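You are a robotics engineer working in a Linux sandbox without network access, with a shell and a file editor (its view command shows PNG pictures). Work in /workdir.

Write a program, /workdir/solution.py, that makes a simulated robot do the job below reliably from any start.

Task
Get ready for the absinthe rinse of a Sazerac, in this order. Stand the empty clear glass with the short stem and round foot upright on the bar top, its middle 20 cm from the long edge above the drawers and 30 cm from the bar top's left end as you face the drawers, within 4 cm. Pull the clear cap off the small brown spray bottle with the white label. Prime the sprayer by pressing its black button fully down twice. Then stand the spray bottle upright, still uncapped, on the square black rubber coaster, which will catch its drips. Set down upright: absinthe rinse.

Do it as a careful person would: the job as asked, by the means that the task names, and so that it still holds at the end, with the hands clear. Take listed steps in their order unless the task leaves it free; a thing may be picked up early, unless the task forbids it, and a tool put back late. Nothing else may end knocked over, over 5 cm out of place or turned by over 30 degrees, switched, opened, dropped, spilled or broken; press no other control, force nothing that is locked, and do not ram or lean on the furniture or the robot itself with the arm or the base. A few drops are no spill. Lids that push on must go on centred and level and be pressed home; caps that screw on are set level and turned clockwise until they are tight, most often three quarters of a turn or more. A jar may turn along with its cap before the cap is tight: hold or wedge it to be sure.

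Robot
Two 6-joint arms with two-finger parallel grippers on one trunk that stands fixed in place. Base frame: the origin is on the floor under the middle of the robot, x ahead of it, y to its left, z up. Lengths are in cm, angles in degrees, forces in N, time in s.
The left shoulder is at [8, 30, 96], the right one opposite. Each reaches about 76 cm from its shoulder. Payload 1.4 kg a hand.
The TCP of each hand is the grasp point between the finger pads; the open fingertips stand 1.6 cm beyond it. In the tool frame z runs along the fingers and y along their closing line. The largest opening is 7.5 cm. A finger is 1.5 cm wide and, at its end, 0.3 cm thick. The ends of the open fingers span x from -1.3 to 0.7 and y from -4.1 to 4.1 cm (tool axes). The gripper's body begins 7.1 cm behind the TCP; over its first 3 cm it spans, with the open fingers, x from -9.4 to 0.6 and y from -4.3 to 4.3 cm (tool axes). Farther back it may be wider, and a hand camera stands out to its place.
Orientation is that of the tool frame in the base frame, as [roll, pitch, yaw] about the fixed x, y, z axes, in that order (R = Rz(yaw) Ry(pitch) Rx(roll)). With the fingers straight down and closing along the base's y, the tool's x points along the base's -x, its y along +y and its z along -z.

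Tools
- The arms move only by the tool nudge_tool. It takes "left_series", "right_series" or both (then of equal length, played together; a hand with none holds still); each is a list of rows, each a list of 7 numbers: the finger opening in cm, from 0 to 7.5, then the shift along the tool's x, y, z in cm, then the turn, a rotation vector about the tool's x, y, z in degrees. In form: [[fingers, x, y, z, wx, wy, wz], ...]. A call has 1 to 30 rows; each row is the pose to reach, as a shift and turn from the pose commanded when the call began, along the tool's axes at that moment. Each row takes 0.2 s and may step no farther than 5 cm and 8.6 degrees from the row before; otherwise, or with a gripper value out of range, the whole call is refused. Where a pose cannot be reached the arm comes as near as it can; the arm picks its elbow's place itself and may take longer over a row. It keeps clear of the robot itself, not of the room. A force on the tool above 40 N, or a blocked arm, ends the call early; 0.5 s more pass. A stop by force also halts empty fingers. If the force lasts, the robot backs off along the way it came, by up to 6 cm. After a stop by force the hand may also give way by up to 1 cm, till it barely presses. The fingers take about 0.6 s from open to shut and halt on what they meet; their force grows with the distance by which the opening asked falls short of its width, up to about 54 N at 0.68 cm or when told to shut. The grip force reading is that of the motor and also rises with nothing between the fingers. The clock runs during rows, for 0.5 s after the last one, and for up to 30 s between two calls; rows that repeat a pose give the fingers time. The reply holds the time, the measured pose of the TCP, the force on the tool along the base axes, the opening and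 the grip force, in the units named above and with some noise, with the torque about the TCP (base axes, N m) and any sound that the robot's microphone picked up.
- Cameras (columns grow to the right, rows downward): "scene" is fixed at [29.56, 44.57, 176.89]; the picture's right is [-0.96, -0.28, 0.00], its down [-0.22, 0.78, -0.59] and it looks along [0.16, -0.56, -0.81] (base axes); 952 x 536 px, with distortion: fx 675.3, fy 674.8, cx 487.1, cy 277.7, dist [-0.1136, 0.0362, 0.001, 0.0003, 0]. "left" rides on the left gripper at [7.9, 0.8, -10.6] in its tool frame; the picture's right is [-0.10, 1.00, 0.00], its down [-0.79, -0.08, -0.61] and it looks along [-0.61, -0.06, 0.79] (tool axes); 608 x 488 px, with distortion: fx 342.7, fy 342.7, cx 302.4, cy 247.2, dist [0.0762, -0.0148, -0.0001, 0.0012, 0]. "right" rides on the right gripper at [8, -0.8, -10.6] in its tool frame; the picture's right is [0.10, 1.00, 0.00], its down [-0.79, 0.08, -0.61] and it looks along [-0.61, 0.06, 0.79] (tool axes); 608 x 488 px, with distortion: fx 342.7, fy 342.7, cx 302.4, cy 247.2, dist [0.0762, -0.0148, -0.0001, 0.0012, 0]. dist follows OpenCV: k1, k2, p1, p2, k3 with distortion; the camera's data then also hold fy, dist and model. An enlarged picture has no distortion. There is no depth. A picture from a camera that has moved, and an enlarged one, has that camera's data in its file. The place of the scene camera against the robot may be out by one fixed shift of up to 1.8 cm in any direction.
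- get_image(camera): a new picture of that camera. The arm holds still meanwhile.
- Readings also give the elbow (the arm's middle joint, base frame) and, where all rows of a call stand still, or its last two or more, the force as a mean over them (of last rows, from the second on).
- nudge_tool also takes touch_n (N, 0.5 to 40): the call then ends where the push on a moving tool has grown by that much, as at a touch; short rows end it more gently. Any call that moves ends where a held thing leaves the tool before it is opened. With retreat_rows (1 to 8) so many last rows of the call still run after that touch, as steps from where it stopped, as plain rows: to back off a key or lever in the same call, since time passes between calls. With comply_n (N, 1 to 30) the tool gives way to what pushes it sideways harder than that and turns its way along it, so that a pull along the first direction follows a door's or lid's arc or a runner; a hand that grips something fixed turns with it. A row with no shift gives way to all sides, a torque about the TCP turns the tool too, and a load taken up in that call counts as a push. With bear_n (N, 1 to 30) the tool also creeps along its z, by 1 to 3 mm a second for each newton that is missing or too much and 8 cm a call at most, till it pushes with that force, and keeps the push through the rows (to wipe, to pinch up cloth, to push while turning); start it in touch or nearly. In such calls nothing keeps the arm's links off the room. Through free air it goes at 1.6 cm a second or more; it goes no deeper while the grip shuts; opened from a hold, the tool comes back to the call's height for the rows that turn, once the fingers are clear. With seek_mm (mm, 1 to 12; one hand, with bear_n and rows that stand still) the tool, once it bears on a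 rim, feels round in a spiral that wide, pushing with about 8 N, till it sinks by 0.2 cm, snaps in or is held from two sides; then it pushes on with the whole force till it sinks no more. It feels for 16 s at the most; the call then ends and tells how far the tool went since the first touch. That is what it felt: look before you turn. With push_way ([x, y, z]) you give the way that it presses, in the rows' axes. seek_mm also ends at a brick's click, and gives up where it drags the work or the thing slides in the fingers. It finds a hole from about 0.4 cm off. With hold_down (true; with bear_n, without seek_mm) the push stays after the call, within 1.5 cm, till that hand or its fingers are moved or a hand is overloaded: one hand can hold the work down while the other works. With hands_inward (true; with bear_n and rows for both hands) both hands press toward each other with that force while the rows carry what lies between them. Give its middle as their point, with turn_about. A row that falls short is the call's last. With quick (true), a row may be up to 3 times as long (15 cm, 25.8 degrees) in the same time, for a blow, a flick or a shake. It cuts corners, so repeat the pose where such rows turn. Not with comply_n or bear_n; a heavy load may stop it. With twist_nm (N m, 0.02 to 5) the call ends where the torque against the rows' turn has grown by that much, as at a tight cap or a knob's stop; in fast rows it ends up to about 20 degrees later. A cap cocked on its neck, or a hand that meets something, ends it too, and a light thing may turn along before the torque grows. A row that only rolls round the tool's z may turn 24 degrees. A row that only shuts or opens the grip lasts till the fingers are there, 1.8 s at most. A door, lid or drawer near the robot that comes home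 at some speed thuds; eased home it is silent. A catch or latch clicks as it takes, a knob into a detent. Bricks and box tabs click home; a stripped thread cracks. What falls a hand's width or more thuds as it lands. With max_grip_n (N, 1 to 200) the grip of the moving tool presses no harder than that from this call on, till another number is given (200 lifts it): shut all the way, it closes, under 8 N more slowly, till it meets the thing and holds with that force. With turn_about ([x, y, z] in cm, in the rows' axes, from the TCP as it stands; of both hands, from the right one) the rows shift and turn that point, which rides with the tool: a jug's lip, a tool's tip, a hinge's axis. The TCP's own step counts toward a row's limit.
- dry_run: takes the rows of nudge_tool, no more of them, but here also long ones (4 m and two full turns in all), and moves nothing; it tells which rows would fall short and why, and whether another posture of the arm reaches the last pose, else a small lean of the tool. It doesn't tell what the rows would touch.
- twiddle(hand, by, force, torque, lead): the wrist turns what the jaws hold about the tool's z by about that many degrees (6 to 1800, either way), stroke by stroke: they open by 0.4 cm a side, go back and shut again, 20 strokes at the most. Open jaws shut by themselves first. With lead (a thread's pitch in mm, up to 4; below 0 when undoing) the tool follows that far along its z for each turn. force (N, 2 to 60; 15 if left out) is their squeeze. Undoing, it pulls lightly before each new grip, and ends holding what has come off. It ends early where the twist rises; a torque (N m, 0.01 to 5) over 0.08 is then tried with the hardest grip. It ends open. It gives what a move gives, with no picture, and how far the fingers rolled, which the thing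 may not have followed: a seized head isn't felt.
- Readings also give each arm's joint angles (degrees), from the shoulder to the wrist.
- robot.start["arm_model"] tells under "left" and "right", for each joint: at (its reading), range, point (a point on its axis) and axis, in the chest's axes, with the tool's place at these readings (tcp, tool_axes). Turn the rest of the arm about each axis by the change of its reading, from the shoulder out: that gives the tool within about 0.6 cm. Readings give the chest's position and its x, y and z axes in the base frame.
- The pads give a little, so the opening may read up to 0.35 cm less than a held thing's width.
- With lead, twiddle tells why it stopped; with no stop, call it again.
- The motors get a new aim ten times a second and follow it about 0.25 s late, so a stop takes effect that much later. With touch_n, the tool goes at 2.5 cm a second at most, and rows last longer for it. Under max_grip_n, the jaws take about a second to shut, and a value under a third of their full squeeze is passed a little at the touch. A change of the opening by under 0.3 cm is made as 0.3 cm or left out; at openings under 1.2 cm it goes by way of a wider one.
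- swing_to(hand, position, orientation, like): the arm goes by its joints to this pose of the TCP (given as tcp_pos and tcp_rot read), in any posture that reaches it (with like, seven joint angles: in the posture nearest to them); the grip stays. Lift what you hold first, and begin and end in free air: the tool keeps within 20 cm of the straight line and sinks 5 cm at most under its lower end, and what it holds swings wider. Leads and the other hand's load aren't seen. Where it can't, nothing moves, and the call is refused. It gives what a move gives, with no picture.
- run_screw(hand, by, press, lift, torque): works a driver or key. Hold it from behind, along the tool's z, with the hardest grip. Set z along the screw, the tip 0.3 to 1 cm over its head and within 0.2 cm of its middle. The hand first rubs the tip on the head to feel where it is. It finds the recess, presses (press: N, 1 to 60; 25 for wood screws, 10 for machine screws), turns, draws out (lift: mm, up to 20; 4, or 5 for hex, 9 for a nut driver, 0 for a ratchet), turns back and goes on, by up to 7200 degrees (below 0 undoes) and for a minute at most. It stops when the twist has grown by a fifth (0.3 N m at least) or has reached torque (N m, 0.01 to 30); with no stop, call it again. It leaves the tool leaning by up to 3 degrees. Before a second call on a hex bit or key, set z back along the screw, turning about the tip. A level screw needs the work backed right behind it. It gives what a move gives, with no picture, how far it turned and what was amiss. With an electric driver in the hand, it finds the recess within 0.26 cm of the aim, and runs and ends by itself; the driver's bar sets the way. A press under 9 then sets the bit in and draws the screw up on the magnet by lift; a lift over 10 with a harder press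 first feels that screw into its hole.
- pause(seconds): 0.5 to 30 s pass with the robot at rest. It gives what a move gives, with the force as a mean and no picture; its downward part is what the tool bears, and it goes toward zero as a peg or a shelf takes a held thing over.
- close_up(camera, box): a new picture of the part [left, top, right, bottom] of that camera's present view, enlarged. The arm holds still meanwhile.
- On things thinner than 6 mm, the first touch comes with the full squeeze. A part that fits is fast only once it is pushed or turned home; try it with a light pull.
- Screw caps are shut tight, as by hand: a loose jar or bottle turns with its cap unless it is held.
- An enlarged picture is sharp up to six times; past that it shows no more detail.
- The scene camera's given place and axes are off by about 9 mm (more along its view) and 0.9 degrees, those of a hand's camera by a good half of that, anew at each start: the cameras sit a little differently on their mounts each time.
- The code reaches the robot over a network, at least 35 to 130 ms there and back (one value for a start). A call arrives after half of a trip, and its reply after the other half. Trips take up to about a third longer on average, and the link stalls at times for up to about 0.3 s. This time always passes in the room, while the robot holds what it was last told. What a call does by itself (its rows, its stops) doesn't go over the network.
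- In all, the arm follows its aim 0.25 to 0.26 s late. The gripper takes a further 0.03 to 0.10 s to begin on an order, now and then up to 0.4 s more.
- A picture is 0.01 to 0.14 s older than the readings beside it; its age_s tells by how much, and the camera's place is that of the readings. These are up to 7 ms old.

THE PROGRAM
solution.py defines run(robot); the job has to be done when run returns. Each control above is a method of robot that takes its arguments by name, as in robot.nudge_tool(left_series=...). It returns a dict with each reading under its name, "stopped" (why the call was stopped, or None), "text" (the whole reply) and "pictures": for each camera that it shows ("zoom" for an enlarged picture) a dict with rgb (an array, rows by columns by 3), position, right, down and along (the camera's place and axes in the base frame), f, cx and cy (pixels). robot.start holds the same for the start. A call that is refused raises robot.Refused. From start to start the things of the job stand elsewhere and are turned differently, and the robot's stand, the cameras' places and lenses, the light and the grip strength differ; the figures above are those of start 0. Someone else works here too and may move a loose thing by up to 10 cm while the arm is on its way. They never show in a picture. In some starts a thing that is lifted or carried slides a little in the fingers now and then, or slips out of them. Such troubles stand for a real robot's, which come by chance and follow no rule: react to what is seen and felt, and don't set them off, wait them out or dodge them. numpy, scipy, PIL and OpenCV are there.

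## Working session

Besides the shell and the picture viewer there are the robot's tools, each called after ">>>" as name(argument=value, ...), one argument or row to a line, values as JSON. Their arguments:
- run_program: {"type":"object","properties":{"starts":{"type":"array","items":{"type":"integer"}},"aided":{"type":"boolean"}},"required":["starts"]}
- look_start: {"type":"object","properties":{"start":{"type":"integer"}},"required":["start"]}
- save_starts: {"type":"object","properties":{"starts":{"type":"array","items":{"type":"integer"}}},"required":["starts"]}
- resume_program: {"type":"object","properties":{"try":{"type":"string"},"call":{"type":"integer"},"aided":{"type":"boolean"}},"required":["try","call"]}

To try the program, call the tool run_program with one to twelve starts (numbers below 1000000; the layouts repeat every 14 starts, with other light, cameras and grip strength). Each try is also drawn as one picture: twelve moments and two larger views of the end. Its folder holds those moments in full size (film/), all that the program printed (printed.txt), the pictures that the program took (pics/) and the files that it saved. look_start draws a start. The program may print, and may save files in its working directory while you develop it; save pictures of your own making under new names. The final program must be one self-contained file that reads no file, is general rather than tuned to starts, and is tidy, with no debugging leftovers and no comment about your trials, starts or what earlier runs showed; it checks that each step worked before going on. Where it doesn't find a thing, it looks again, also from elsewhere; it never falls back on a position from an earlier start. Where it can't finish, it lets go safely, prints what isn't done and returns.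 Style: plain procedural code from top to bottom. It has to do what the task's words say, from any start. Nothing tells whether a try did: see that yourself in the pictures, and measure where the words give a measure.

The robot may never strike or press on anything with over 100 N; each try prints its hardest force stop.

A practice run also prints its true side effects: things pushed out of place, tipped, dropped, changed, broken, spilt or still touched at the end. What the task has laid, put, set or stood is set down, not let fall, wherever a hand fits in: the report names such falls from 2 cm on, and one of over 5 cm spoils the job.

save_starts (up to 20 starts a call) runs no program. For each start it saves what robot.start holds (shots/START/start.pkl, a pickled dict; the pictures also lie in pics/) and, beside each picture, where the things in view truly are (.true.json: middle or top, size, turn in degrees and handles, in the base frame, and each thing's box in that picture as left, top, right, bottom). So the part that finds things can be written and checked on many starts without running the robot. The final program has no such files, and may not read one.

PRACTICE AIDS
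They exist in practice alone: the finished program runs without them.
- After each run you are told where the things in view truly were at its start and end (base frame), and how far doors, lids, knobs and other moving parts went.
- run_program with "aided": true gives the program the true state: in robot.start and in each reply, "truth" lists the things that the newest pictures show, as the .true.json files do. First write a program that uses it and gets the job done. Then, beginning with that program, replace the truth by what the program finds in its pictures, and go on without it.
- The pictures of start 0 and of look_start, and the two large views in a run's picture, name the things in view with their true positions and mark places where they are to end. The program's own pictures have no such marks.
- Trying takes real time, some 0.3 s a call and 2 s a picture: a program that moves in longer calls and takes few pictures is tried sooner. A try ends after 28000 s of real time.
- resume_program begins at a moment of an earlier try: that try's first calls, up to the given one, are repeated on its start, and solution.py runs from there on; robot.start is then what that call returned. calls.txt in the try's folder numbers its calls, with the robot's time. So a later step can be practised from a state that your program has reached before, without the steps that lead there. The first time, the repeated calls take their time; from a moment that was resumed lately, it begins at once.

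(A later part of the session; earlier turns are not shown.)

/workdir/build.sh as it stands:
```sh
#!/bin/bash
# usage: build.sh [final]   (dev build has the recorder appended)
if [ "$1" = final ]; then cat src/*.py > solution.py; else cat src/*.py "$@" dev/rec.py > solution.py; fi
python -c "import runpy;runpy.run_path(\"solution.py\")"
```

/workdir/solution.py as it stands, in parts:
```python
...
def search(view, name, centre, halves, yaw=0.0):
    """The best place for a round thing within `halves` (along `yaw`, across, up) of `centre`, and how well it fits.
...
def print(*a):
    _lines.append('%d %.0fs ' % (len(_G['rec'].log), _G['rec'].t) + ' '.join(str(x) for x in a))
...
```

>>> run_program(
  starts=[112,113,114,115,116,117,118,119,120,121,122,123],
)

```text
start 112: the program ran to its end; ended at 379 s after 247 calls; force stops 0; side effects: none; picture: runs/029_start112/film.png
truly, at the start (base frame, cm): footed glass middle [66.8, -8.4, 98.8], turned 116.0 degrees; bar top top [74.8, -10.0, 93.0], turned -90.0 degrees; absinthe atomiser middle [47.6, 6.7, 98.2], turned -47.0 degrees; atomiser button middle [47.6, 6.7, 104.3], slid to -0.0 (shut 0.0, open 0.4); rubber coaster middle [43.5, -9.6, 93.2], turned 52.0 degrees; atomiser cap middle [47.6, 6.7, 104.1], turned -47.0 degrees; top left bar cupboard drawer middle [62.1, 20.0, 77.7], slid to 0.0 (shut 0.0, open 45.5)
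truly, at the end (base frame, cm): footed glass middle [57.8, 21.5, 98.8], turned 165.0 degrees; bar top top [74.8, -10.0, 93.0], turned -90.0 degrees; absinthe atomiser middle [43.2, -9.3, 98.7], turned -85.0 degrees; atomiser button middle [43.2, -9.3, 104.7], slid to -0.0 (shut 0.0, open 0.4); rubber coaster middle [43.5, -9.6, 93.2], turned 52.0 degrees; atomiser cap middle [45.9, 19.6, 94.1], turned 37.0 degrees
truly, parts that move: atomiser button slides from 0 (shut) to 4 (open) mm: -0 at the start, -0 to 4 on the way, -0 at the end; top left bar cupboard drawer slides from 0 (shut) to 455 (open) mm: 0 at the start, 0 to 0 on the way, 0 at the end; right bar cupboard drawer slides from 0 (shut) to 455 (open) mm: 0 at the start, 0 to 0 on the way, 0 at the end; gift box lid turns from 0 (shut) to 170 (open) degrees: -0 at the start, -0 to -0 on the way, -0 at the end; second left bar cupboard drawer slides from 0 (shut) to 455 (open) mm: 0 at the start, 0 to 0 on the way, 0 at the end
247 379s Done.

start 113: the program ran to its end; ended at 348 s after 232 calls; force stops 0; side effects: none; picture: runs/029_start113/film.png
truly, at the start (base frame, cm): footed glass middle [61.6, 0.0, 98.8], turned -18.0 degrees; bar top top [74.8, -5.0, 93.0], turned -90.0 degrees; absinthe atomiser middle [53.9, 18.3, 98.2], turned -97.0 degrees; atomiser button middle [53.9, 18.3, 104.3], slid to -0.0 (shut 0.0, open 0.4); rubber coaster middle [44.9, 0.1, 93.2], turned 14.0 degrees; atomiser cap middle [53.9, 18.3, 104.1], turned -97.0 degrees; top left bar cupboard drawer middle [62.1, 25.0, 77.7], slid to 0.0 (shut 0.0, open 45.5)
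truly, at the end (base frame, cm): footed glass middle [57.3, 26.2, 98.8], turned -73.0 degrees; bar top top [74.8, -5.0, 93.0], turned -90.0 degrees; absinthe atomiser middle [44.3, 0.0, 98.7], turned -123.0 degrees; atomiser button middle [44.3, 0.0, 104.7], slid to -0.0 (shut 0.0, open 0.4); rubber coaster middle [44.9, 0.1, 93.2], turned 14.0 degrees; atomiser cap middle [47.2, 32.3, 94.1], turned -73.0 degrees
truly, parts that move: atomiser button slides from 0 (shut) to 4 (open) mm: -0 at the start, -0 to 4 on the way, -0 at the end; top left bar cupboard drawer slides from 0 (shut) to 455 (open) mm: 0 at the start, 0 to 0 on the way, 0 at the end; right bar cupboard drawer slides from 0 (shut) to 455 (open) mm: 0 at the start, 0 to 0 on the way, 0 at the end
232 348s Done.

start 114: the program ran to its end; ended at 357 s after 246 calls; force stops 0; side effects: none; picture: runs/029_start114/film.png
truly, at the start (base frame, cm): footed glass middle [74.0, 4.7, 98.8], turned -138.0 degrees; bar top top [69.8, 0.0, 93.0], turned -90.0 degrees; absinthe atomiser middle [62.0, 22.1, 98.2], turned -119.0 degrees; atomiser button middle [62.0, 22.1, 104.3], slid to -0.0 (shut 0.0, open 0.4); rubber coaster middle [51.0, 3.9, 93.2], turned -31.0 degrees; top left bar cupboard drawer middle [57.1, 30.0, 77.7], slid to 0.0 (shut 0.0, open 45.5)
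truly, at the end (base frame, cm): footed glass middle [53.1, 31.1, 98.8], turned -87.0 degrees; bar top top [69.8, 0.0, 93.0], turned -90.0 degrees; absinthe atomiser middle [50.6, 3.7, 98.7], turned -149.0 degrees; atomiser button middle [50.6, 3.7, 104.7], slid to -0.0 (shut 0.0, open 0.4); rubber coaster middle [51.0, 3.9, 93.2], turned -31.0 degrees; atomiser cap middle [40.9, 29.4, 94.1], turned -26.0 degrees
truly, parts that move: atomiser button slides from 0 (shut) to 4 (open) mm: -0 at the start, -0 to 4 on the way, -0 at the end; top left bar cupboard drawer slides from 0 (shut) to 455 (open) mm: 0 at the start, 0 to 0 on the way, 0 at the end; right bar cupboard drawer slides from 0 (shut) to 455 (open) mm: 0 at the start, 0 to 0 on the way, 0 at the end; second left bar cupboard drawer slides from 0 (shut) to 455 (open) mm: 0 at the start, 0 to 0 on the way, 0 at the end
246 357s Done.

start 115: the program ran to its end; ended at 403 s after 258 calls; force stops 0; side effects: none; picture: runs/029_start115/film.png
truly, at the start (base frame, cm): footed glass middle [57.7, -43.2, 98.8], turned 69.0 degrees; bar top top [74.8, -35.0, 93.0], turned -90.0 degrees; absinthe atomiser middle [52.7, -10.9, 98.2], turned 115.0 degrees; atomiser button middle [52.7, -10.9, 104.3], slid to -0.0 (shut 0.0, open 0.4); rubber coaster middle [56.3, -30.5, 93.2], turned 21.0 degrees; atomiser cap middle [52.7, -10.9, 104.1], turned 115.0 degrees
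truly, at the end (base frame, cm): footed glass middle [57.9, -3.1, 98.8], turned 113.0 degrees; bar top top [74.8, -35.0, 93.0], turned -90.0 degrees; absinthe atomiser middle [56.5, -30.2, 98.7], turned 93.0 degrees; atomiser button middle [56.5, -30.2, 104.7], slid to -0.0 (shut 0.0, open 0.4); rubber coaster middle [56.3, -30.5, 93.2], turned 21.0 degrees; atomiser cap middle [49.1, 23.1, 94.1], turned -155.0 degrees
truly, parts that move: atomiser button slides from 0 (shut) to 4 (open) mm: -0 at the start, -0 to 4 on the way, -0 at the end; top left bar cupboard drawer slides from 0 (shut) to 455 (open) mm: 0 at the start, 0 to 0 on the way, 0 at the end; right bar cupboard drawer slides from 0 (shut) to 455 (open) mm: 0 at the start, 0 to 0 on the way, 0 at the end; second left bar cupboard drawer slides from 0 (shut) to 455 (open) mm: 0 at the start, 0 to 0 on the way, 0 at the end
258 402s Done.

start 116: the program ran to its end; ended at 353 s after 234 calls; force stops 0; side effects: none; picture: runs/029_start116/film.png
truly, at the start (base frame, cm): footed glass middle [50.8, -25.9, 98.8], turned -56.0 degrees; bar top top [69.8, -20.0, 93.0], turned -90.0 degrees; absinthe atomiser middle [67.1, -13.0, 98.2], turned -10.0 degrees; atomiser button middle [67.1, -13.0, 104.3], slid to -0.0 (shut 0.0, open 0.4); rubber coaster middle [38.9, -11.7, 93.2], turned -22.0 degrees; top left bar cupboard drawer middle [57.1, 10.0, 77.7], slid to 0.0 (shut 0.0, open 45.5); right bar cupboard drawer middle [57.1, -50.0, 77.7], slid to 0.0 (shut 0.0, open 45.5)
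truly, at the end (base frame, cm): footed glass middle [52.4, 11.7, 98.8], turned 10.0 degrees; bar top top [69.8, -20.0, 93.0], turned -90.0 degrees; absinthe atomiser middle [38.7, -11.1, 98.7], turned -45.0 degrees; atomiser button middle [38.7, -11.1, 104.7], slid to -0.0 (shut 0.0, open 0.4); rubber coaster middle [38.9, -11.7, 93.2], turned -22.0 degrees; atomiser cap middle [44.1, 21.6, 94.1], turned 52.0 degrees
truly, parts that move: atomiser button slides from 0 (shut) to 4 (open) mm: -0 at the start, -0 to 4 on the way, -0 at the end; top left bar cupboard drawer slides from 0 (shut) to 455 (open) mm: 0 at the start, 0 to 0 on the way, 0 at the end; right bar cupboard drawer slides from 0 (shut) to 455 (open) mm: 0 at the start, 0 to 0 on the way, 0 at the end
234 353s Done.

start 117: the program ran to its end; ended at 374 s after 236 calls; force stops 0; side effects: none; picture: runs/029_start117/film.png
truly, at the start (base frame, cm): footed glass middle [66.8, -3.3, 98.8], turned 110.0 degrees; bar top top [69.8, -10.0, 93.0], turned -90.0 degrees; absinthe atomiser middle [61.4, 17.1, 98.2], turned 19.0 degrees; atomiser button middle [61.4, 17.1, 104.3], slid to -0.0 (shut 0.0, open 0.4); rubber coaster middle [41.7, -5.3, 93.2], turned 178.0 degrees; atomiser cap middle [61.4, 17.1, 104.1], turned 19.0 degrees; top left bar cupboard drawer middle [57.1, 20.0, 77.7], slid to 0.0 (shut 0.0, open 45.5); right bar cupboard drawer middle [57.1, -40.0, 77.7], slid to 0.0 (shut 0.0, open 45.5)
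truly, at the end (base frame, cm): footed glass middle [51.5, 21.4, 98.8], turned 98.0 degrees; bar top top [69.8, -10.0, 93.0], turned -90.0 degrees; absinthe atomiser middle [41.2, -4.9, 98.7], turned -14.0 degrees; atomiser button middle [41.2, -4.9, 104.7], slid to -0.0 (shut 0.0, open 0.4); rubber coaster middle [41.7, -5.3, 93.2], turned 178.0 degrees; atomiser cap middle [49.6, -32.5, 94.1], turned -93.0 degrees
truly, parts that move: atomiser button slides from 0 (shut) to 4 (open) mm: -0 at the start, -0 to 4 on the way, -0 at the end; top left bar cupboard drawer slides from 0 (shut) to 455 (open) mm: 0 at the start, 0 to 0 on the way, 0 at the end; right bar cupboard drawer slides from 0 (shut) to 455 (open) mm: 0 at the start, 0 to 0 on the way, 0 at the end
236 373s Done.

start 118: the program ran to its end; ended at 439 s after 299 calls; force stops 0; side effects: none; picture: runs/029_start118/film.png
truly, at the start (base frame, cm): footed glass middle [73.6, -5.5, 98.8], turned -172.0 degrees; absinthe atomiser middle [57.9, 4.2, 98.2], turned -127.0 degrees; atomiser button middle [57.9, 4.2, 104.3], slid to -0.0 (shut 0.0, open 0.4); rubber coaster middle [57.8, -8.5, 93.2], turned 118.0 degrees; atomiser cap middle [57.9, 4.2, 104.1], turned -127.0 degrees; top left bar cupboard drawer middle [72.1, 15.0, 77.7], slid to 0.0 (shut 0.0, open 45.5); second left bar cupboard drawer middle [72.1, 15.0, 63.4], slid to 0.0 (shut 0.0, open 45.5)
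truly, at the end (base frame, cm): footed glass middle [66.4, 16.2, 98.8], turned -153.0 degrees; bar top top [84.8, -15.0, 93.0], turned -90.0 degrees; absinthe atomiser middle [57.7, -8.4, 98.7], turned -137.0 degrees; atomiser button middle [57.7, -8.4, 104.7], slid to -0.0 (shut 0.0, open 0.4); rubber coaster middle [57.8, -8.5, 93.2], turned 118.0 degrees; atomiser cap middle [53.8, 20.3, 94.1], turned -61.0 degrees
truly, parts that move: atomiser button slides from 0 (shut) to 4 (open) mm: -0 at the start, -0 to 4 on the way, -0 at the end; top left bar cupboard drawer slides from 0 (shut) to 455 (open) mm: 0 at the start, 0 to 0 on the way, 0 at the end; second left bar cupboard drawer slides from 0 (shut) to 455 (open) mm: 0 at the start, 0 to 0 on the way, 0 at the end; right bar cupboard drawer slides from 0 (shut) to 455 (open) mm: 0 at the start, 0 to 0 on the way, 0 at the end
299 439s Done.

start 119: the program ran to its end; ended at 343 s after 223 calls; force stops 0; side effects: none; picture: runs/029_start119/film.png
truly, at the start (base frame, cm): footed glass middle [66.5, -11.0, 98.8], turned 172.0 degrees; bar top top [74.8, -15.0, 93.0], turned -90.0 degrees; absinthe atomiser middle [53.3, -1.0, 98.2], turned 172.0 degrees; atomiser button middle [53.3, -1.0, 104.3], slid to -0.0 (shut 0.0, open 0.4); rubber coaster middle [49.7, -15.9, 93.2], turned -117.0 degrees; atomiser cap middle [53.3, -1.0, 104.1], turned 172.0 degrees; top left bar cupboard drawer middle [62.1, 15.0, 77.7], slid to 0.0 (shut 0.0, open 45.5)
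truly, at the end (base frame, cm): footed glass middle [56.6, 16.1, 98.8], turned 167.0 degrees; bar top top [74.8, -15.0, 93.0], turned -90.0 degrees; absinthe atomiser middle [49.3, -15.1, 98.7], turned 160.0 degrees; atomiser button middle [49.3, -15.1, 104.7], slid to -0.0 (shut 0.0, open 0.4); rubber coaster middle [49.7, -15.9, 93.2], turned -117.0 degrees
truly, parts that move: atomiser button slides from 0 (shut) to 4 (open) mm: -0 at the start, -0 to 4 on the way, -0 at the end; top left bar cupboard drawer slides from 0 (shut) to 455 (open) mm: 0 at the start, 0 to 0 on the way, 0 at the end; right bar cupboard drawer slides from 0 (shut) to 455 (open) mm: 0 at the start, 0 to 0 on the way, 0 at the end
223 343s Done.

start 120: the program ran to its end; ended at 447 s after 294 calls; force stops 0; side effects: none; picture: runs/029_start120/film.png
truly, at the start (base frame, cm): footed glass middle [63.5, 3.7, 98.8], turned -40.0 degrees; bar top top [69.8, 0.0, 93.0], turned -90.0 degrees; absinthe atomiser middle [68.2, 14.5, 98.2], turned 124.0 degrees; atomiser button middle [68.2, 14.5, 104.3], slid to -0.0 (shut 0.0, open 0.4); rubber coaster middle [44.9, 2.0, 93.2], turned -11.0 degrees; top left bar cupboard drawer middle [57.1, 30.0, 77.7], slid to 0.0 (shut 0.0, open 45.5); atomiser cap middle [68.2, 14.5, 104.1], turned 124.0 degrees; right bar cupboard drawer middle [57.1, -30.0, 77.7], slid to 0.0 (shut 0.0, open 45.5)
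truly, at the end (base frame, cm): footed glass middle [52.2, 31.1, 98.8], turned -13.0 degrees; bar top top [69.8, 0.0, 93.0], turned -90.0 degrees; absinthe atomiser middle [44.5, 2.5, 98.7], turned 110.0 degrees; atomiser button middle [44.5, 2.5, 104.7], slid to -0.0 (shut 0.0, open 0.4); rubber coaster middle [44.9, 2.0, 93.2], turned -11.0 degrees; atomiser cap middle [49.9, -21.4, 94.1], turned 14.0 degrees
truly, parts that move: atomiser button slides from 0 (shut) to 4 (open) mm: -0 at the start, -0 to 4 on the way, -0 at the end; top left bar cupboard drawer slides from 0 (shut) to 455 (open) mm: 0 at the start, 0 to 0 on the way, 0 at the end; right bar cupboard drawer slides from 0 (shut) to 455 (open) mm: 0 at the start, 0 to 0 on the way, 0 at the end
294 447s Done.

start 121: the program ran to its end; ended at 344 s after 240 calls; force stops 0; side effects: none; picture: runs/029_start121/film.png
truly, at the start (base frame, cm): footed glass middle [59.3, 14.7, 98.8], turned -143.0 degrees; bar top top [69.8, 10.0, 93.0], turned -90.0 degrees; absinthe atomiser middle [62.4, 33.6, 98.2], turned -66.0 degrees; atomiser button middle [62.4, 33.6, 104.3], slid to -0.0 (shut 0.0, open 0.4); rubber coaster middle [45.9, 1.2, 93.2], turned 39.0 degrees; atomiser cap middle [62.4, 33.6, 104.1], turned -66.0 degrees; top left bar cupboard drawer middle [57.1, 40.0, 77.7], slid to 0.0 (shut 0.0, open 45.5)
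truly, at the end (base frame, cm): footed glass middle [51.9, 40.7, 98.8], turned -114.0 degrees; bar top top [69.8, 10.0, 93.0], turned -90.0 degrees; absinthe atomiser middle [45.6, 1.2, 98.7], turned -115.0 degrees; atomiser button middle [45.6, 1.2, 104.7], slid to -0.0 (shut 0.0, open 0.4); rubber coaster middle [45.9, 1.2, 93.2], turned 39.0 degrees; atomiser cap middle [46.2, 27.1, 94.1], turned -58.0 degrees
truly, parts that move: atomiser button slides from 0 (shut) to 4 (open) mm: -0 at the start, -0 to 4 on the way, -0 at the end; top left bar cupboard drawer slides from 0 (shut) to 455 (open) mm: 0 at the start, 0 to 0 on the way, 0 at the end
240 344s Done.

start 122: the program ran to its end; ended at 367 s after 239 calls; force stops 0; side effects: none; picture: runs/029_start122/film.png
truly, at the start (base frame, cm): footed glass middle [68.7, -2.6, 98.8], turned 84.0 degrees; bar top top [74.8, -15.0, 93.0], turned -90.0 degrees; absinthe atomiser middle [58.4, -4.1, 98.2], turned 133.0 degrees; atomiser button middle [58.4, -4.1, 104.3], slid to -0.0 (shut 0.0, open 0.4); rubber coaster middle [48.8, -6.8, 93.2], turned -124.0 degrees; top left bar cupboard drawer middle [62.1, 15.0, 77.7], slid to 0.0 (shut 0.0, open 45.5); atomiser cap middle [58.4, -4.1, 104.1], turned 133.0 degrees
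truly, at the end (base frame, cm): footed glass middle [58.2, 16.0, 98.8], turned 96.0 degrees; bar top top [74.8, -15.0, 93.0], turned -90.0 degrees; absinthe atomiser middle [48.5, -6.6, 98.7], turned 95.0 degrees; atomiser button middle [48.5, -6.6, 104.7], slid to -0.0 (shut 0.0, open 0.4); rubber coaster middle [48.8, -6.8, 93.2], turned -123.0 degrees; atomiser cap middle [53.8, -31.9, 94.1], turned 6.0 degrees
truly, parts that move: atomiser button slides from 0 (shut) to 4 (open) mm: -0 at the start, -0 to 4 on the way, -0 at the end; top left bar cupboard drawer slides from 0 (shut) to 455 (open) mm: 0 at the start, 0 to 0 on the way, 0 at the end; right bar cupboard drawer slides from 0 (shut) to 455 (open) mm: 0 at the start, 0 to 0 on the way, 0 at the end; second left bar cupboard drawer slides from 0 (shut) to 455 (open) mm: 0 at the start, 0 to 0 on the way, 0 at the end
239 367s Done.

start 123: the program ran to its end; ended at 383 s after 244 calls; force stops 0; side effects: none; picture: runs/029_start123/film.png
truly, at the start (base frame, cm): footed glass middle [75.7, -24.1, 98.8], turned -179.0 degrees; bar top top [74.8, -25.0, 93.0], turned -90.0 degrees; absinthe atomiser middle [58.7, -0.6, 98.2], turned -141.0 degrees; atomiser button middle [58.7, -0.6, 104.3], slid to -0.0 (shut 0.0, open 0.4); rubber coaster middle [64.6, -15.4, 93.2], turned -14.0 degrees; atomiser cap middle [58.7, -0.6, 104.1], turned -141.0 degrees
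truly, at the end (base frame, cm): footed glass middle [57.5, 6.7, 98.8], turned -149.0 degrees; bar top top [74.8, -25.0, 93.0], turned -90.0 degrees; absinthe atomiser middle [64.5, -15.4, 98.7], turned -156.0 degrees; atomiser button middle [64.5, -15.4, 104.7], slid to -0.0 (shut 0.0, open 0.4); rubber coaster middle [64.6, -15.4, 93.2], turned -14.0 degrees; atomiser cap middle [53.5, 26.4, 94.1], turned -55.0 degrees
truly, parts that move: atomiser button slides from 0 (shut) to 4 (open) mm: -0 at the start, -0 to 4 on the way, -0 at the end; top left bar cupboard drawer slides from 0 (shut) to 455 (open) mm: 0 at the start, 0 to 0 on the way, 0 at the end; right bar cupboard drawer slides from 0 (shut) to 455 (open) mm: 0 at the start, 0 to 0 on the way, 0 at the end; second left bar cupboard drawer slides from 0 (shut) to 455 (open) mm: 0 at the start, 0 to 0 on the way, 0 at the end
244 383s Done.
```

```bash
cd /workdir; cat src/*.py > dev/v6_final.py; grep -E "anew|Giving|near |Traceback" runs/029_*/log.txt | cut -c1-170; grep -c "click" runs/029_*/log.txt | tr '\n' ' '; cat src/20_camera.py; sed -n 110,150p src/30_find.py
```

```text
runs/029_start112/log.txt:40 59s Beginning the step anew: the right hand does not see the glass from the side where it should be.
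runs/029_start120/log.txt:224 344s Beginning the step anew: the robot stopped in row 7 (left hand): the held thing left the tool; the commanded pose is now the measured o
runs/029_start120/log.txt:253 388s Beginning the step anew: the robot stopped in row 9 (left hand): the held thing left the tool; the commanded pose is now the measured o
runs/029_start112/log.txt:2 runs/029_start113/log.txt:2 runs/029_start114/log.txt:2 runs/029_start115/log.txt:2 runs/029_start116/log.txt:2 runs/029_start117/log.txt:2 runs/029_start118/log.txt:2 runs/029_start119/log.txt:2 runs/029_start120/log.txt:2 runs/029_start121/log.txt:2 runs/029_start122/log.txt:2 runs/029_start123/log.txt:2 

# ---------------------------------------------------------------- pictures

def as_view(picture):
    """A picture without distortion, with its lens matrix and its camera's stated place and axes."""
    lens = np.array([[picture['f'], 0, picture['cx']], [0, picture.get('fy', picture['f']), picture['cy']], [0, 0, 1]])
    rgb = np.ascontiguousarray(picture['rgb'])
    if 'dist' in picture:
        maps = cv2.initUndistortRectifyMap(lens, np.asarray(picture['dist'], float), None, lens,
                                           rgb.shape[1::-1], cv2.CV_32FC1)
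        rgb = cv2.remap(rgb, *maps, cv2.INTER_CUBIC, borderMode=cv2.BORDER_REPLICATE)
    axes = Rotation.from_matrix(np.stack([picture['right'], picture['down'], picture['along']], 1)).as_matrix()
    return {'rgb': rgb, 'lens': lens, 'axes': axes, 'place': np.array(picture['position'], float)}


def project(view, points):
    seen = (points - view['place']) @ (view['lens'] @ view['axes'].T).T
    return seen[..., :2] / np.maximum(seen[..., 2:], 1e-3)


def on_bar(view, pixels):
    """Where the rays through these pixels meet the plane of the bar top."""
    rays = (pixels - view['lens'][:2, 2]) / np.diag(view['lens'])[:2] @ view['axes'][:, :2].T + view['axes'][:, 2]
    return view['place'] + rays * (BAR_Z - view['place'][2]) / np.minimum(rays[..., 2:], -1e-3)


def bar_to_pixels(view):
    return view['lens'] @ view['axes'].T @ np.column_stack([np.eye(3)[:, :2], BAR_Z * UP - view['place']])


def sample(image, pixels, outside=0.0):
    pixels = np.clip(pixels, -1e4, 1e4).astype(np.float32)
    flat = pixels.reshape(-1, pixels.shape[-2], 2)
    parts = [cv2.remap(image, flat[k:k + 30000], None, cv2.INTER_LINEAR, borderValue=(outside,) * 4)
             for k in range(0, len(flat), 30000)]
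    return np.concatenate(parts).reshape(pixels.shape[:-1] + image.shape[2:])


def blur(image, sigma):
    return cv2.GaussianBlur(image, (0, 0), sigma)


def edge_field(rgb, sigma, floor=0.02):
    """Edge direction at each pixel as a doubled angle, its length near 1 on the crest of any clear edge."""
    level = blur(np.log(rgb.astype(np.float32) + 20), sigma)
    gx, gy = (cv2.Sobel(level, cv2.CV_32F, *order, scale=sigma / 8) for order in ((1, 0), (0, 1)))
    tensor = blur(np.stack([(gx * gx - gy * gy).mean(2), (2 * gx * gy).mean(2), (gx * gx + gy * gy).mean(2)], 2),
                  0.7 * sigma)
    crest = cv2.dilate(tensor[..., 2], np.ones((2 * int(1.5 * sigma + 1) + 1,) * 2, np.uint8))
    return tensor[..., :2] / (crest[..., None] + floor ** 2)


def edge_support(view, field, points, tangents):
    """For each point of an outline: 1 where an edge runs along it, -1 across it, 0 without one."""
    pixels = project(view, points)
    along = project(view, points + 0.05 * tangents) - pixels
    dx, dy = along[..., 0], along[..., 1]
    found = sample(field, pixels)
    return (found[..., 0] * (dy * dy - dx * dx) - found[..., 1] * 2 * dx * dy) / (dx * dx + dy * dy + 1e-9)


def grid(centre, halves, steps):
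    spans = [middle + step * np.arange(-round(half / step), round(half / step) + 1)
             for middle, half, step in zip(centre, halves, steps)]
    return np.stack(np.meshgrid(*spans, indexing='ij'), -1).reshape(-1, len(spans))


def enlarged(state, box):
    return as_view(ask(state, 'close_up', camera='scene', box=box)['pictures']['zoom'])


def scene_mosaic(state):
    """The scene camera's whole view at twice its sharpness, from four enlarged pictures."""
    height, width = state['robot'].start['pictures']['scene']['rgb'].shape[:2]
    wide, high = int(0.525 * width), int(0.525 * height)
    tiles = [enlarged(state, [left, top, left + wide, top + high])
             for left in (0, width - wide) for top in (0, height - high)]
    f = max(tile['lens'][0, 0] for tile in tiles)
    corners = np.vstack([(np.array([(0, 0), tile['rgb'].shape[1::-1]]) - tile['lens'][:2, 2]) * f / tile['lens'][0, 0]
                         for tile in tiles])
    lens = np.array([[f, 0, -corners[:, 0].min()], [0, f, -corners[:, 1].min()], [0, 0, 1]])
    rgb = np.zeros((int(np.ptp(corners[:, 1])), int(np.ptp(corners[:, 0])), 3), np.uint8)
    for border in (cv2.BORDER_REPLICATE, cv2.BORDER_TRANSPARENT):
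        for tile in tiles:
            cv2.warpAffine(tile['rgb'], (lens @ np.linalg.inv(tile['lens']))[:2], rgb.shape[1::-1], rgb,
                           cv2.INTER_LINEAR, border)
    state['scene_stated'] = tiles[0]['place'], tiles[0]['axes']
    return corrected_scene(state, {'rgb': rgb, 'lens': lens})


def corrected_scene(state, view):
    """The scene camera's view placed by the calibration: its own error, and the trunk's turn."""
    error, (place, axes) = state['scene_error'], state['scene_stated']
    trunk = turn(error[6] * UP)
    return dict(view, axes=trunk @ turn(error[:3]) @ axes, place=trunk @ (place + error[3:6]))


def scene_view(state, places, margin):
    """A new picture from the scene camera, enlarged to these places with `margin` cm around them."""
    whole = corrected_scene(state, as_view(state['robot'].start['pictures']['scene']))
    corners = np.array(places)[:, None] + grid((0, 0, 6), (margin, margin, 6), (margin, margin, 6))
    pixels, size = project(whole, corners.reshape(-1, 3)), np.array(whole['rgb'].shape[1::-1])
    half = min((np.ptp(pixels, axis=0) / size).max(), 1) * size / 2
    middle = np.clip((pixels.min(0) + pixels.max(0)) / 2, half, size - half)
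    return corrected_scene(state, enlarged(state, [int(side) for side in (*middle - half, *middle + half)]))


def hand_view(state, hand):
    """A new picture from a hand, placed by the calibration as it stands."""
    view = as_view(ask(state, 'get_image', camera=hand)['pictures'][hand])
    tcp, axes = read_pose(state['reply'], hand)
    if hand not in state['mount']:
        state['mount'][hand] = (view['place'] - tcp) @ axes, axes.T @ view['axes']
    return placed(state, dict(view, hand=hand, angles=joint_angles(hand, tcp, axes)))


def placed(state, view, play=0.0):
    hand = view['hand']
    tcp, axes, _ = arm_frames(hand, view['angles'] + joint_errors(state, hand, view['angles']) + play)
    place, mount_axes = state['mount'][hand]
    twist = turn(state['mount_error'][hand])
    return dict(view, tcp=tcp, tool=axes, axes=axes @ twist @ mount_axes,
                place=tcp + axes @ (FINGERTIPS + twist @ (place - FINGERTIPS)))


# ---------------------------------------------------------------- calibration

FINGERTIPS = np.array([0.6, 0.0, 1.6])
FINGER_EDGES = np.array([[[0.6, 0.0, 1.6], [-0.88, 0.0, 1.6]], [[-0.88, 0.0, 1.6], [-4.3, 0.0, -3.58]],
                         [[0.7, 0.13, 1.6], [0.7, 0.63, -1.24]], [[0.7, 0.63, -1.24], [0.7, 1.58, -3.5]]])


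def fit_mount(state, hand, views):
    """Finds where the camera sits on its hand from the outline of the open fingers."""
    share = np.linspace(0.1, 0.9, 10)[:, None, None]
    spans = FINGER_EDGES[:, 1] - FINGER_EDGES[:, 0]
    points = (FINGER_EDGES[:, 0] + share * spans).reshape(-1, 3) + [0, OPEN / 2 + 0.06, 0]
    tangents = np.tile(spans / np.linalg.norm(spans, axis=1, keepdims=True), (len(share), 1))
    points, tangents = (np.vstack([part, part * [1, -1, 1]]) for part in (points, tangents))
    place, axes = state['mount'][hand]
    view = {'lens': views[0]['lens'], 'place': place, 'axes': axes}
    shift = np.zeros(3)
    for sigma, floor, halves, steps in ((2.0, 0.02, (1.5, 1.5, 2.4), (0.1, 0.1, 0.2)),
                                        (0.8, 0.08, (0.16, 0.16, 0.4), (0.02, 0.02, 0.04))):
        field = np.mean([edge_field(each['rgb'], sigma, floor) for each in views], 0)
        shifts = shift + grid(np.zeros(3), halves, steps) @ axes.T
        shift = shifts[edge_support(view, field, points - shifts[:, None], tangents).mean(1).argmax()]
    state['mount'][hand] = place + shift, axes


def speckle(grey, fine, coarse):
    detail = blur(grey, fine) - blur(grey, coarse)
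    return detail / np.sqrt(blur(detail * detail, 2 * coarse) + 1e-4)


def log_grey(rgb):
    return np.log(cv2.cvtColor(rgb, cv2.COLOR_RGB2GRAY).astype(np.float32) + 15)


def match_patches(scene, view, radius, fine, half_w, half_h):
    """Pairs of pixels (hand picture, scene picture) that show the same patch of the stone."""
    grey = log_grey(view['rgb'])
    height, width = grey.shape
    to_scene = bar_to_pixels(scene) @ np.linalg.inv(bar_to_pixels(view))
    size = (width + 2 * radius, height + 2 * radius)
    stretched = to_scene @ np.array([[1, 0, -radius], [0, 1 / 3, -radius - 1 / 3], [0, 0, 1]])
    expected = cv2.warpPerspective(log_grey(scene['rgb']), stretched, (size[0], 3 * size[1]),
                                   flags=cv2.INTER_LINEAR | cv2.WARP_INVERSE_MAP, borderMode=cv2.BORDER_REPLICATE)
    expected = speckle(cv2.resize(expected, size, interpolation=cv2.INTER_AREA), fine, 5 * fine)
    seen = speckle(grey, fine, 5 * fine)
    centres = np.mgrid[half_w + 12:width - half_w - 12:26, half_h + 10:height - half_h:22].reshape(2, -1).T
    pairs = []
    for u, v in centres[np.linalg.norm(on_bar(view, centres) - view['place'], axis=1) < 65]:
        scores = cv2.matchTemplate(expected[v - half_h:v + half_h + 2 * radius, u - half_w:u + half_w + 2 * radius],
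                                   seen[v - half_h:v + half_h, u - half_w:u + half_w], cv2.TM_CCOEFF_NORMED)
        _, best, _, (i, j) = cv2.minMaxLoc(scores)
        if best > 0.35 and 0 < i < 2 * radius and 0 < j < 2 * radius:
            di, dj = ((a - c) / (2 * (a - 2 * b + c) - 1e-9)
                      for a, b, c in (scores[j, i - 1:i + 2], scores[j - 1:j + 2, i]))
            there = to_scene @ [u + i + di - radius, v + j + dj - radius, 1]
            pairs.append([u, v, *there[:2] / there[2]])
    return np.array(pairs).reshape(-1, 4)


def match_stone(scene, view):
    """Matches the bar top's speckle between a hand picture and the scene, coarse to fine."""
    for radius, fine, half_w, half_h, tolerance in ((80, 2.0, 32, 22, 6.0), (20, 1.5, 24, 16, 3.0),
                                                    (6, 1.2, 24, 16, 1.5)):
        pairs = match_patches(scene, view, radius, fine, half_w, half_h)
        if len(pairs) < 15:
            return None
        points = on_bar(scene, pairs[:, 2:])
        agree = cv2.findHomography(points[:, :2], pairs[:, :2], cv2.RANSAC, tolerance, maxIters=4000)[1].ravel() > 0
        if agree.sum() < 15:
            return None
        pairs, points = pairs[agree], points[agree]

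        def shifted(change, view=view):
            return dict(view, axes=turn(change[:3]) @ view['axes'], place=view['place'] + change[3:])

        view = shifted(least_squares(lambda change: np.append(project(shifted(change), points) - pairs[:, :2],
                                                              0.2 * change), np.zeros(6), loss='soft_l1').x)
    return pairs[np.linspace(0, len(pairs) - 1, min(len(pairs), 60)).astype(int)] if len(pairs) >= 30 else None


def calibrate(state):
    """Fits the scene camera's place and the arms' joint offsets to all matched hand pictures."""
    views = state['matched']
    shared = [0.6] * 3 + [1.5] * 3 + [2.5] + [0.06, 0.15, 0.5] + ([2.0] * 6 + [0.35] * 3) * 2
    count, spread = len(shared), np.array(shared + [0.25, 0.1, 0.1, 0.15, 0.2, 0.25] * len(views))

    def adopt(values):
        state['scene_error'], state['sag'] = values[:7], values[7:10]
        for hand, own in zip(HANDS, values[10:count].reshape(2, 9)):
            state['offsets'][hand], state['mount_error'][hand] = own[:6], own[6:]
        state['scene'] = corrected_scene(state, state['scene'])

    def misfit(values):
        adopt(values)
        plays = values[count:].reshape(-1, 6)
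        return np.concatenate([(project(placed(state, view, play), on_bar(state['scene'], view['pairs'][:, 2:]))
                                - view['pairs'][:, :2]).ravel() for view, play in zip(views, plays)])

    values = np.zeros(len(spread))
    owner = np.repeat(np.arange(len(views)), [2 * len(view['pairs']) for view in views])
    for _ in range(5):
        errors = misfit(values)
        slopes = np.zeros((len(errors), len(values)))
        for k in range(count + 6):
            nudged = values.copy()
            nudged[k if k < count else slice(k, None, 6)] += 0.01
            slopes[np.arange(len(errors)), k if k < count else k + 6 * owner] = (misfit(nudged) - errors) / 0.01
        weights = 1 / np.hypot(1, errors / (3 * np.median(np.abs(errors)) + 0.3))
        values = values - np.linalg.solve(slopes.T @ (slopes * weights[:, None]) + np.diag(spread ** -2),
                                          slopes.T @ (errors * weights) + values / spread ** 2)
    return np.median(np.abs(misfit(values)))
    line = (line - blur(line, 3.0)) * disc
    energy = cv2.filter2D(detail * detail, -1, disc) + 0.003 ** 2 * disc.sum()
    scores = (cv2.filter2D(detail, -1, line / np.linalg.norm(line)) / np.sqrt(energy))[45:-45, 45:-45]
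    best = np.unravel_index(scores.argmax(), scores.shape)
    return points[45:-45, 45:-45][best] - COASTER_HEIGHT * UP, scores.max()


def off_stone(view, stone):
    """For each pixel, from 0 to 1, how much browner or lighter it is than the stone at the points `stone`."""
    colours = fields(view, 0.0, stone[0])[1]
    samples = sample(colours, project(view, stone), np.nan)
    usual = np.nanmedian(samples if np.isfinite(samples).any() else colours.reshape(-1, 2), 0)
    return np.clip(((colours - usual) / [0.3, 1.0]).max(2) * 2 - 1, 0, 1)


def border_support(views, starts, along, outward, length):
    """How well the slab's border, as a line from each of `starts`, parts stone from other things."""
    total = np.zeros(len(starts))
    for view in views:
        side_seen = ((view['place'] - starts) * outward).sum(1) > 0
        line = (starts - SLAB * side_seen[:, None] * UP)[:, None] + np.arange(1, length, 1.5)[:, None] * along[:, None]
        for gap in (0.25, 1.0):
            outside, inside = (sample(view['off stone'], project(view, line + way * outward[:, None]), np.nan)
                               for way in (gap, -gap))
            total += np.nansum(outside * (1 - inside) - inside * (1 - outside), 1) / 2
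    return 1.5 * total


def find_corner(views, stone):
    """The bar top's front left corner, the yaw of its left end, and how many cm of each border were seen."""
    views = [dict(view, **{'off stone': off_stone(view, stone)}) for view in views]
    depth, yaw = grid((42, 0), (22, 9), (0.2, 0.3)).T
    starts = depth[:, None] * heading(yaw) + 50 * heading(yaw + 90) + BAR_Z * UP
    front = border_support(views, starts, heading(yaw - 90), -heading(yaw), 100)
    start, yaw = starts[front.argmax()], yaw[front.argmax()]
    starts = start + np.arange(-45, 50, 0.2)[:, None] * heading(yaw + 90)
    yaws = np.full(len(starts), yaw)
    end = border_support(views, starts, heading(yaws), heading(yaws + 90), 45)
    return starts[end.argmax()], yaw, min(front.max(), end.max())
```

```bash
cd /workdir && cat dev/tplan.py | head -40; nproc
```

```text
exec(open('/workdir/dev/off.py').read())
def layout(n,seed=None):
    T=truth(f'start{n}'); rng=np.random.default_rng(seed); a=0 if seed is None else rng.uniform(-3.5,3.5); R=turn(a*UP)
    S={'offsets':{h:np.zeros(6) if seed is None else np.array([a,*rng.normal(0,[.7,1.6,2.5,1.4,2])]) for h in HANDS},'failed':[],'sag':np.array([.04,.02,.23]),'at':{k:R@np.array([*T[k],93.]) for k in ('glass','bottle','coaster')},'corner':R@np.array([*T['corner']-[0,1.5],93.]),'bar_yaw':a}
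    if seed is not None:
        d=np.array([*rng.normal(0,.6,2),0]); S['corner']+=d
        for k in S['at']: S['at'][k]+=d
    S['goal']=S['corner']+20*heading(a)-30*heading(a+90)
    if seed is not None and seed%2:
        for _ in range(100):
            k=rng.choice(['glass','glass','glass','bottle','coaster']); p=S['at'][k]+rng.uniform(4,10)*heading(rng.uniform(0,360))
            if floor_room(p,k,without(S['at'],k))>2 and 6<(p-S['corner'])@heading(a)<44 and min(np.linalg.norm((p-ARM_BASE[h])[:2]) for h in HANDS)<(75 if k=='glass' else 70): S['at'][k]=p; break
    return S
def miss(S,h,poses):
    q=motor_angles(S,h,poses); return np.linalg.norm(arm_frames(h,q+joint_errors(S,h,q))[0]-poses[...,:3],axis=-1).max()
def desc(nm,t):
    if 'S' in globals() and miss(S,t['hand'],hold_pose(t['hold'],t['bases'],t['yaws']))>0.3: return 'MISS'
    return '%s %s t%d (%.0f,%.0f)y%d->(%.0f,%.0f)y%d'%(nm[0],t['hand'][0],t['hold']['tilt'],*t['bases'][0,:2],t['yaws'][0],*t['bases'][-1,:2],t['yaws'][-1])
def between(S,h,hq,g,path):
    c,r=body(S,h,hq,3.8); m=99
    for q in path:
        d,s=body(S,g,q,3.0); D=np.linalg.norm(c[:,None]-d[None],axis=2)-r[:,None]-s[None]; D[:10,:10]=99; m=min(m,D.min())
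    return m
def simulate(S,log):
    global true_pose
    for _ in range(5):
        if np.linalg.norm(S['at']['glass']-S['goal'])<1: break
        nm,t=glass_plan(S)
        log.append(desc(nm,t)); S['at'][nm]=t['bases'][-1]
    else: log.append('LOOP'); return False
    for _ in range(3):
        w=work_plan(S)
        if w[3] is None: break
        log.append(desc('bottle',w[3])); S['at']['bottle']=w[3]['bases'][-1]
    else: log.append('LOOP2'); return False
    h,yaw,oy,_=w; g=OTHER[h]; B=S['at']['bottle']
    true_pose=lambda S,hh: hold_pose(BODY_HOLD,B,yaw)
    c=cap_place(S,g,oy)
    hq=motor_angles(S,h,hold_pose(BODY_HOLD,B,yaw)); M=lambda p: motor_angles(S,g,p)
    cl=M(clear_pose(CAP_HOLD,B,oy)); ab=M(hold_pose(CAP_DOWN_HOLD,*c,up=1.5)); cb=M(clear_pose(BUTTON_HOLD,B,oy))
2
```

```bash
cd /workdir && sed -n 40,70p dev/tplan.py; sed -i 's/(75 if k==.glass. else 70)/(77.3 if k=="glass" else 70)/' dev/tplan.py; export OMP_NUM_THREADS=1 OPENBLAS_NUM_THREADS=1; (timeout 560 python3 dev/tplan.py $(for n in 0 1 2 3 4 5 6 7 8 9 10 11 12 13; do echo $n:$((901+2*n)); done) > /tmp/tp1.txt 2>&1 &  timeout 560 python3 dev/tplan.py $(for s in 1 3 5 7; do for n in 2 6 11 12; do echo $n:$((950+s+20*n)); done; done) > /tmp/tp2.txt 2>&1; wait); cut -c1-110 /tmp/tp1.txt /tmp/tp2.txt
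```

```text
    cl=M(clear_pose(CAP_HOLD,B,oy)); ab=M(hold_pose(CAP_DOWN_HOLD,*c,up=1.5)); cb=M(clear_pose(BUTTON_HOLD,B,oy))
    W=[PARKED[g],raised(g,cl),cl,M(hold_pose(CAP_HOLD,B,oy)),M(hold_pose(CAP_HOLD,B,oy,3,3.5)),raised(g,ab,12),ab,M(clear_pose(CAP_DOWN_HOLD,*c)),raised(g,ab),PARKED[g],raised(g,cb),cb,M(hold_pose(BUTTON_HOLD,B,oy))]
    log.append('hold %s y%d d%d gap %.1f'%(h[0],yaw,abs(oy-yaw-180),between(S,h,hq,g,joint_path(g,W,2))))
    if max(miss(S,h,hold_pose(BODY_HOLD,B,yaw)),miss(S,g,hold_pose(CAP_HOLD,B,oy)),miss(S,g,hold_pose(BUTTON_HOLD,B,oy)),miss(S,g,hold_pose(CAP_DOWN_HOLD,*c)))>0.3: log.append('MISS')
    log.append('N %.0f %.0f %.0f'%(strength(h,hq),strength(g,M(hold_pose(CAP_HOLD,B,oy))),strength(g,M(hold_pose(BUTTON_HOLD,B,oy)))))
    S['at']['cap']=c[0]; log.append('cap (%.0f,%.0f) y%d'%(*c[0][:2],c[1]))
    for _ in range(3):
        if np.linalg.norm(S['at']['bottle']-S['at']['coaster'])<1: return True
        nm='bottle'; t=(trips_to(S,'bottle',S['at']['coaster'],without(S['at'],'bottle'))[1] or [None])[0]
        if t is None: log.append('NO FINAL'); return False
        log.append(desc(nm,t)); S['at'][nm]=t['bases'][-1]
    return False
if __name__=='__main__':
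    for a in sys.argv[1:]:
        n,*seed=map(int,a.split(':')); t0=time.time(); log=[]; S=layout(n,*seed); at0={k:v[:2].round() for k,v in S['at'].items()}
        try: ok=simulate(S,log)
        except RuntimeError as e: ok=False; log.append(str(e))
        print(a,ok,'%.0fs'%(time.time()-t0),' | '.join(log),'' if ok else at0,flush=True)
0:901 True 14s g r t65 (72,-7)y19->(68,0)y26 | g l t65 (68,0)y-45->(57,23)y-7 | hold r y102 d0 gap 0.3 | N 29 
1:903 True 9s g l t65 (64,5)y17->(58,24)y-66 | b r t67 (54,16)y63->(42,14)y50 | hold r y110 d0 gap 0.3 | N 29 
2:905 True 17s b l t67 (62,16)y-13->(47,-10)y-44 | g l t65 (74,9)y-17->(50,35)y-23 | hold l y-104 d0 gap 0.3 |
3:907 True 14s b r t67 (50,-4)y30->(41,9)y48 | g r t65 (58,-42)y-12->(56,-2)y29 | hold r y98 d0 gap 0.3 | N 27
4:909 True 11s g l t65 (47,-23)y-52->(52,13)y0 | b r t67 (67,-11)y17->(39,4)y75 | hold r y95 d0 gap 0.3 | N 30
5:911 True 17s b l t67 (60,17)y-13->(35,-22)y-60 | g r t65 (66,-4)y3->(51,21)y48 | hold l y-110 d0 gap 0.3 | N
6:913 True 10s b r t67 (58,2)y31->(69,-19)y10 | g l t75 (73,-1)y-25->(67,14)y-14 | b r t67 (69,-19)y10->(52,6)
7:915 True 9s g r t65 (72,-14)y13->(58,14)y20 | b l t67 (54,-3)y-34->(42,-4)y-43 | hold r y85 d0 gap 0.3 | N 2
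8:917 True 11s g l t65 (63,2)y-26->(53,30)y30 | b l t67 (70,18)y19->(44,-13)y-48 | hold l y-108 d0 gap 0.3 | N
9:919 True 10s g l t65 (53,14)y-38->(49,45)y-11 | b l t67 (60,37)y67->(38,15)y24 | hold r y104 d0 gap 0.3 | N 
10:921 True 9s g l t65 (66,4)y-53->(57,15)y-15 | b r t67 (58,-5)y25->(42,5)y44 | hold r y94 d0 gap 0.3 | N 27 
11:923 True 13s b r t67 (66,7)y31->(42,14)y51 | g r t75 (78,-19)y8->(57,10)y48 | hold r y111 d0 gap 0.3 | N 27
12:925 True 14s b r t67 (52,1)y34->(40,16)y53 | g r t65 (74,-15)y12->(55,10)y38 | hold r y103 d0 gap 0.3 | N 2
13:927 True 11s g l t75 (73,1)y-23->(51,33)y43 | b l t67 (63,23)y52->(40,16)y37 | hold r y112 d0 gap 0.3 | N 2
2:991 True 11s g l t65 (69,6)y-10->(51,33)y34 | b l t67 (62,24)y54->(41,14)y25 | hold r y111 d0 gap 0.3 | N 28
6:1071 True 13s b l t67 (57,11)y-20->(57,34)y4 | g r t70 (74,-8)y18->(68,4)y28 | g l t65 (68,4)y-22->(68,15)y-
11:1171 True 14s b r t67 (58,-0)y29->(41,13)y51 | g r t70 (76,-18)y9->(56,7)y46 | hold r y111 d0 gap 0.3 | N 2
12:1191 True 15s b r t67 (53,-3)y29->(42,11)y48 | g r t65 (67,-7)y20->(57,5)y44 | hold r y98 d0 gap 0.3 | N 25
2:993 True 11s g l t80 (75,2)y-22->(54,29)y39 | b l t67 (64,20)y39->(44,13)y25 | hold r y108 d0 gap 0.3 | N 27
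6:1073 True 13s b r t67 (59,7)y34->(58,-26)y4 | g r t70 (74,-8)y18->(69,4)y28 | g l t65 (69,4)y-22->(68,14)y-1
11:1173 True 15s b r t67 (57,8)y36->(41,12)y50 | g r t65 (76,-23)y5->(56,7)y46 | hold r y100 d0 gap 0.3 | N 25
12:1193 True 14s b r t67 (54,-4)y28->(43,10)y47 | g r t65 (68,-19)y10->(58,4)y43 | hold r y97 d0 gap 0.3 | N 2
2:995 True 11s g l t65 (65,-0)y-27->(53,29)y28 | b l t67 (63,19)y39->(42,15)y26 | hold r y111 d0 gap 0.3 | N 2
6:1075 True 13s b l t67 (58,7)y-23->(57,38)y9 | g r t65 (74,-11)y15->(62,10)y35 | g l t65 (62,10)y-19->(66,19)
11:1175 True 14s b r t67 (59,1)y30->(42,13)y50 | g r t80 (79,-18)y9->(57,8)y46 | hold r y110 d0 gap 0.3 | N 28
12:1195 True 13s g r t65 (73,-10)y16->(68,1)y26 | g l t65 (68,1)y-34->(57,10)y-61 | hold r y88 d0 gap 0.3 | N 
2:997 True 11s g l t75 (75,4)y-20->(52,31)y41 | b l t67 (63,22)y51->(45,12)y25 | hold r y106 d0 gap 0.3 | N 29
6:1077 True 12s b r t67 (59,7)y34->(66,-24)y5 | g r t80 (75,-2)y21->(69,6)y30 | g l t65 (69,6)y-20->(67,19)y-9
11:1177 True 9s g r t65 (75,-28)y1->(57,4)y23 | b r t67 (64,-7)y61->(42,-1)y79 | hold r y89 d0 gap 0.3 | N 28 
12:1197 True 14s b r t67 (53,-2)y30->(42,11)y49 | g r t65 (66,-14)y14->(57,6)y45 | hold r y99 d0 gap 0.3 | N 2
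```

```bash
cd /workdir && ./build.sh final && wc -l solution.py && awk 'length>120' solution.py; python3 - <<'E'
import ast,re
s=open('solution.py').read(); t=ast.parse(s)
names=[]
for n in t.body:
    if isinstance(n,ast.FunctionDef): names.append(n.name)
    if isinstance(n,ast.Assign): names+=[x.id for tg in n.targets for x in ast.walk(tg) if isinstance(x,ast.Name)]
loads=[x.id for x in ast.walk(t) if isinstance(x,ast.Name) and isinstance(x.ctx,ast.Load)]
print('unused top-level:',[n for n in names if n not in loads])
for f in ast.walk(t):
    if isinstance(f,ast.FunctionDef):
        st={x.id for x in ast.walk(f) if isinstance(x,ast.Name) and isinstance(x.ctx,ast.Store)}|{a.arg for a in f.args.args}
        ld={x.id for x in ast.walk(f) if isinstance(x,ast.Name) and isinstance(x.ctx,ast.Load)}
        if st-ld-{'_'}: print(f.name,st-ld)
print([l for l in s.split('\n') if re.search(r'\bopen\(|pickle|truth|trial|debug|TODO',l)])
E
```

```text
1362 solution.py
unused top-level: ['run']
[]
```

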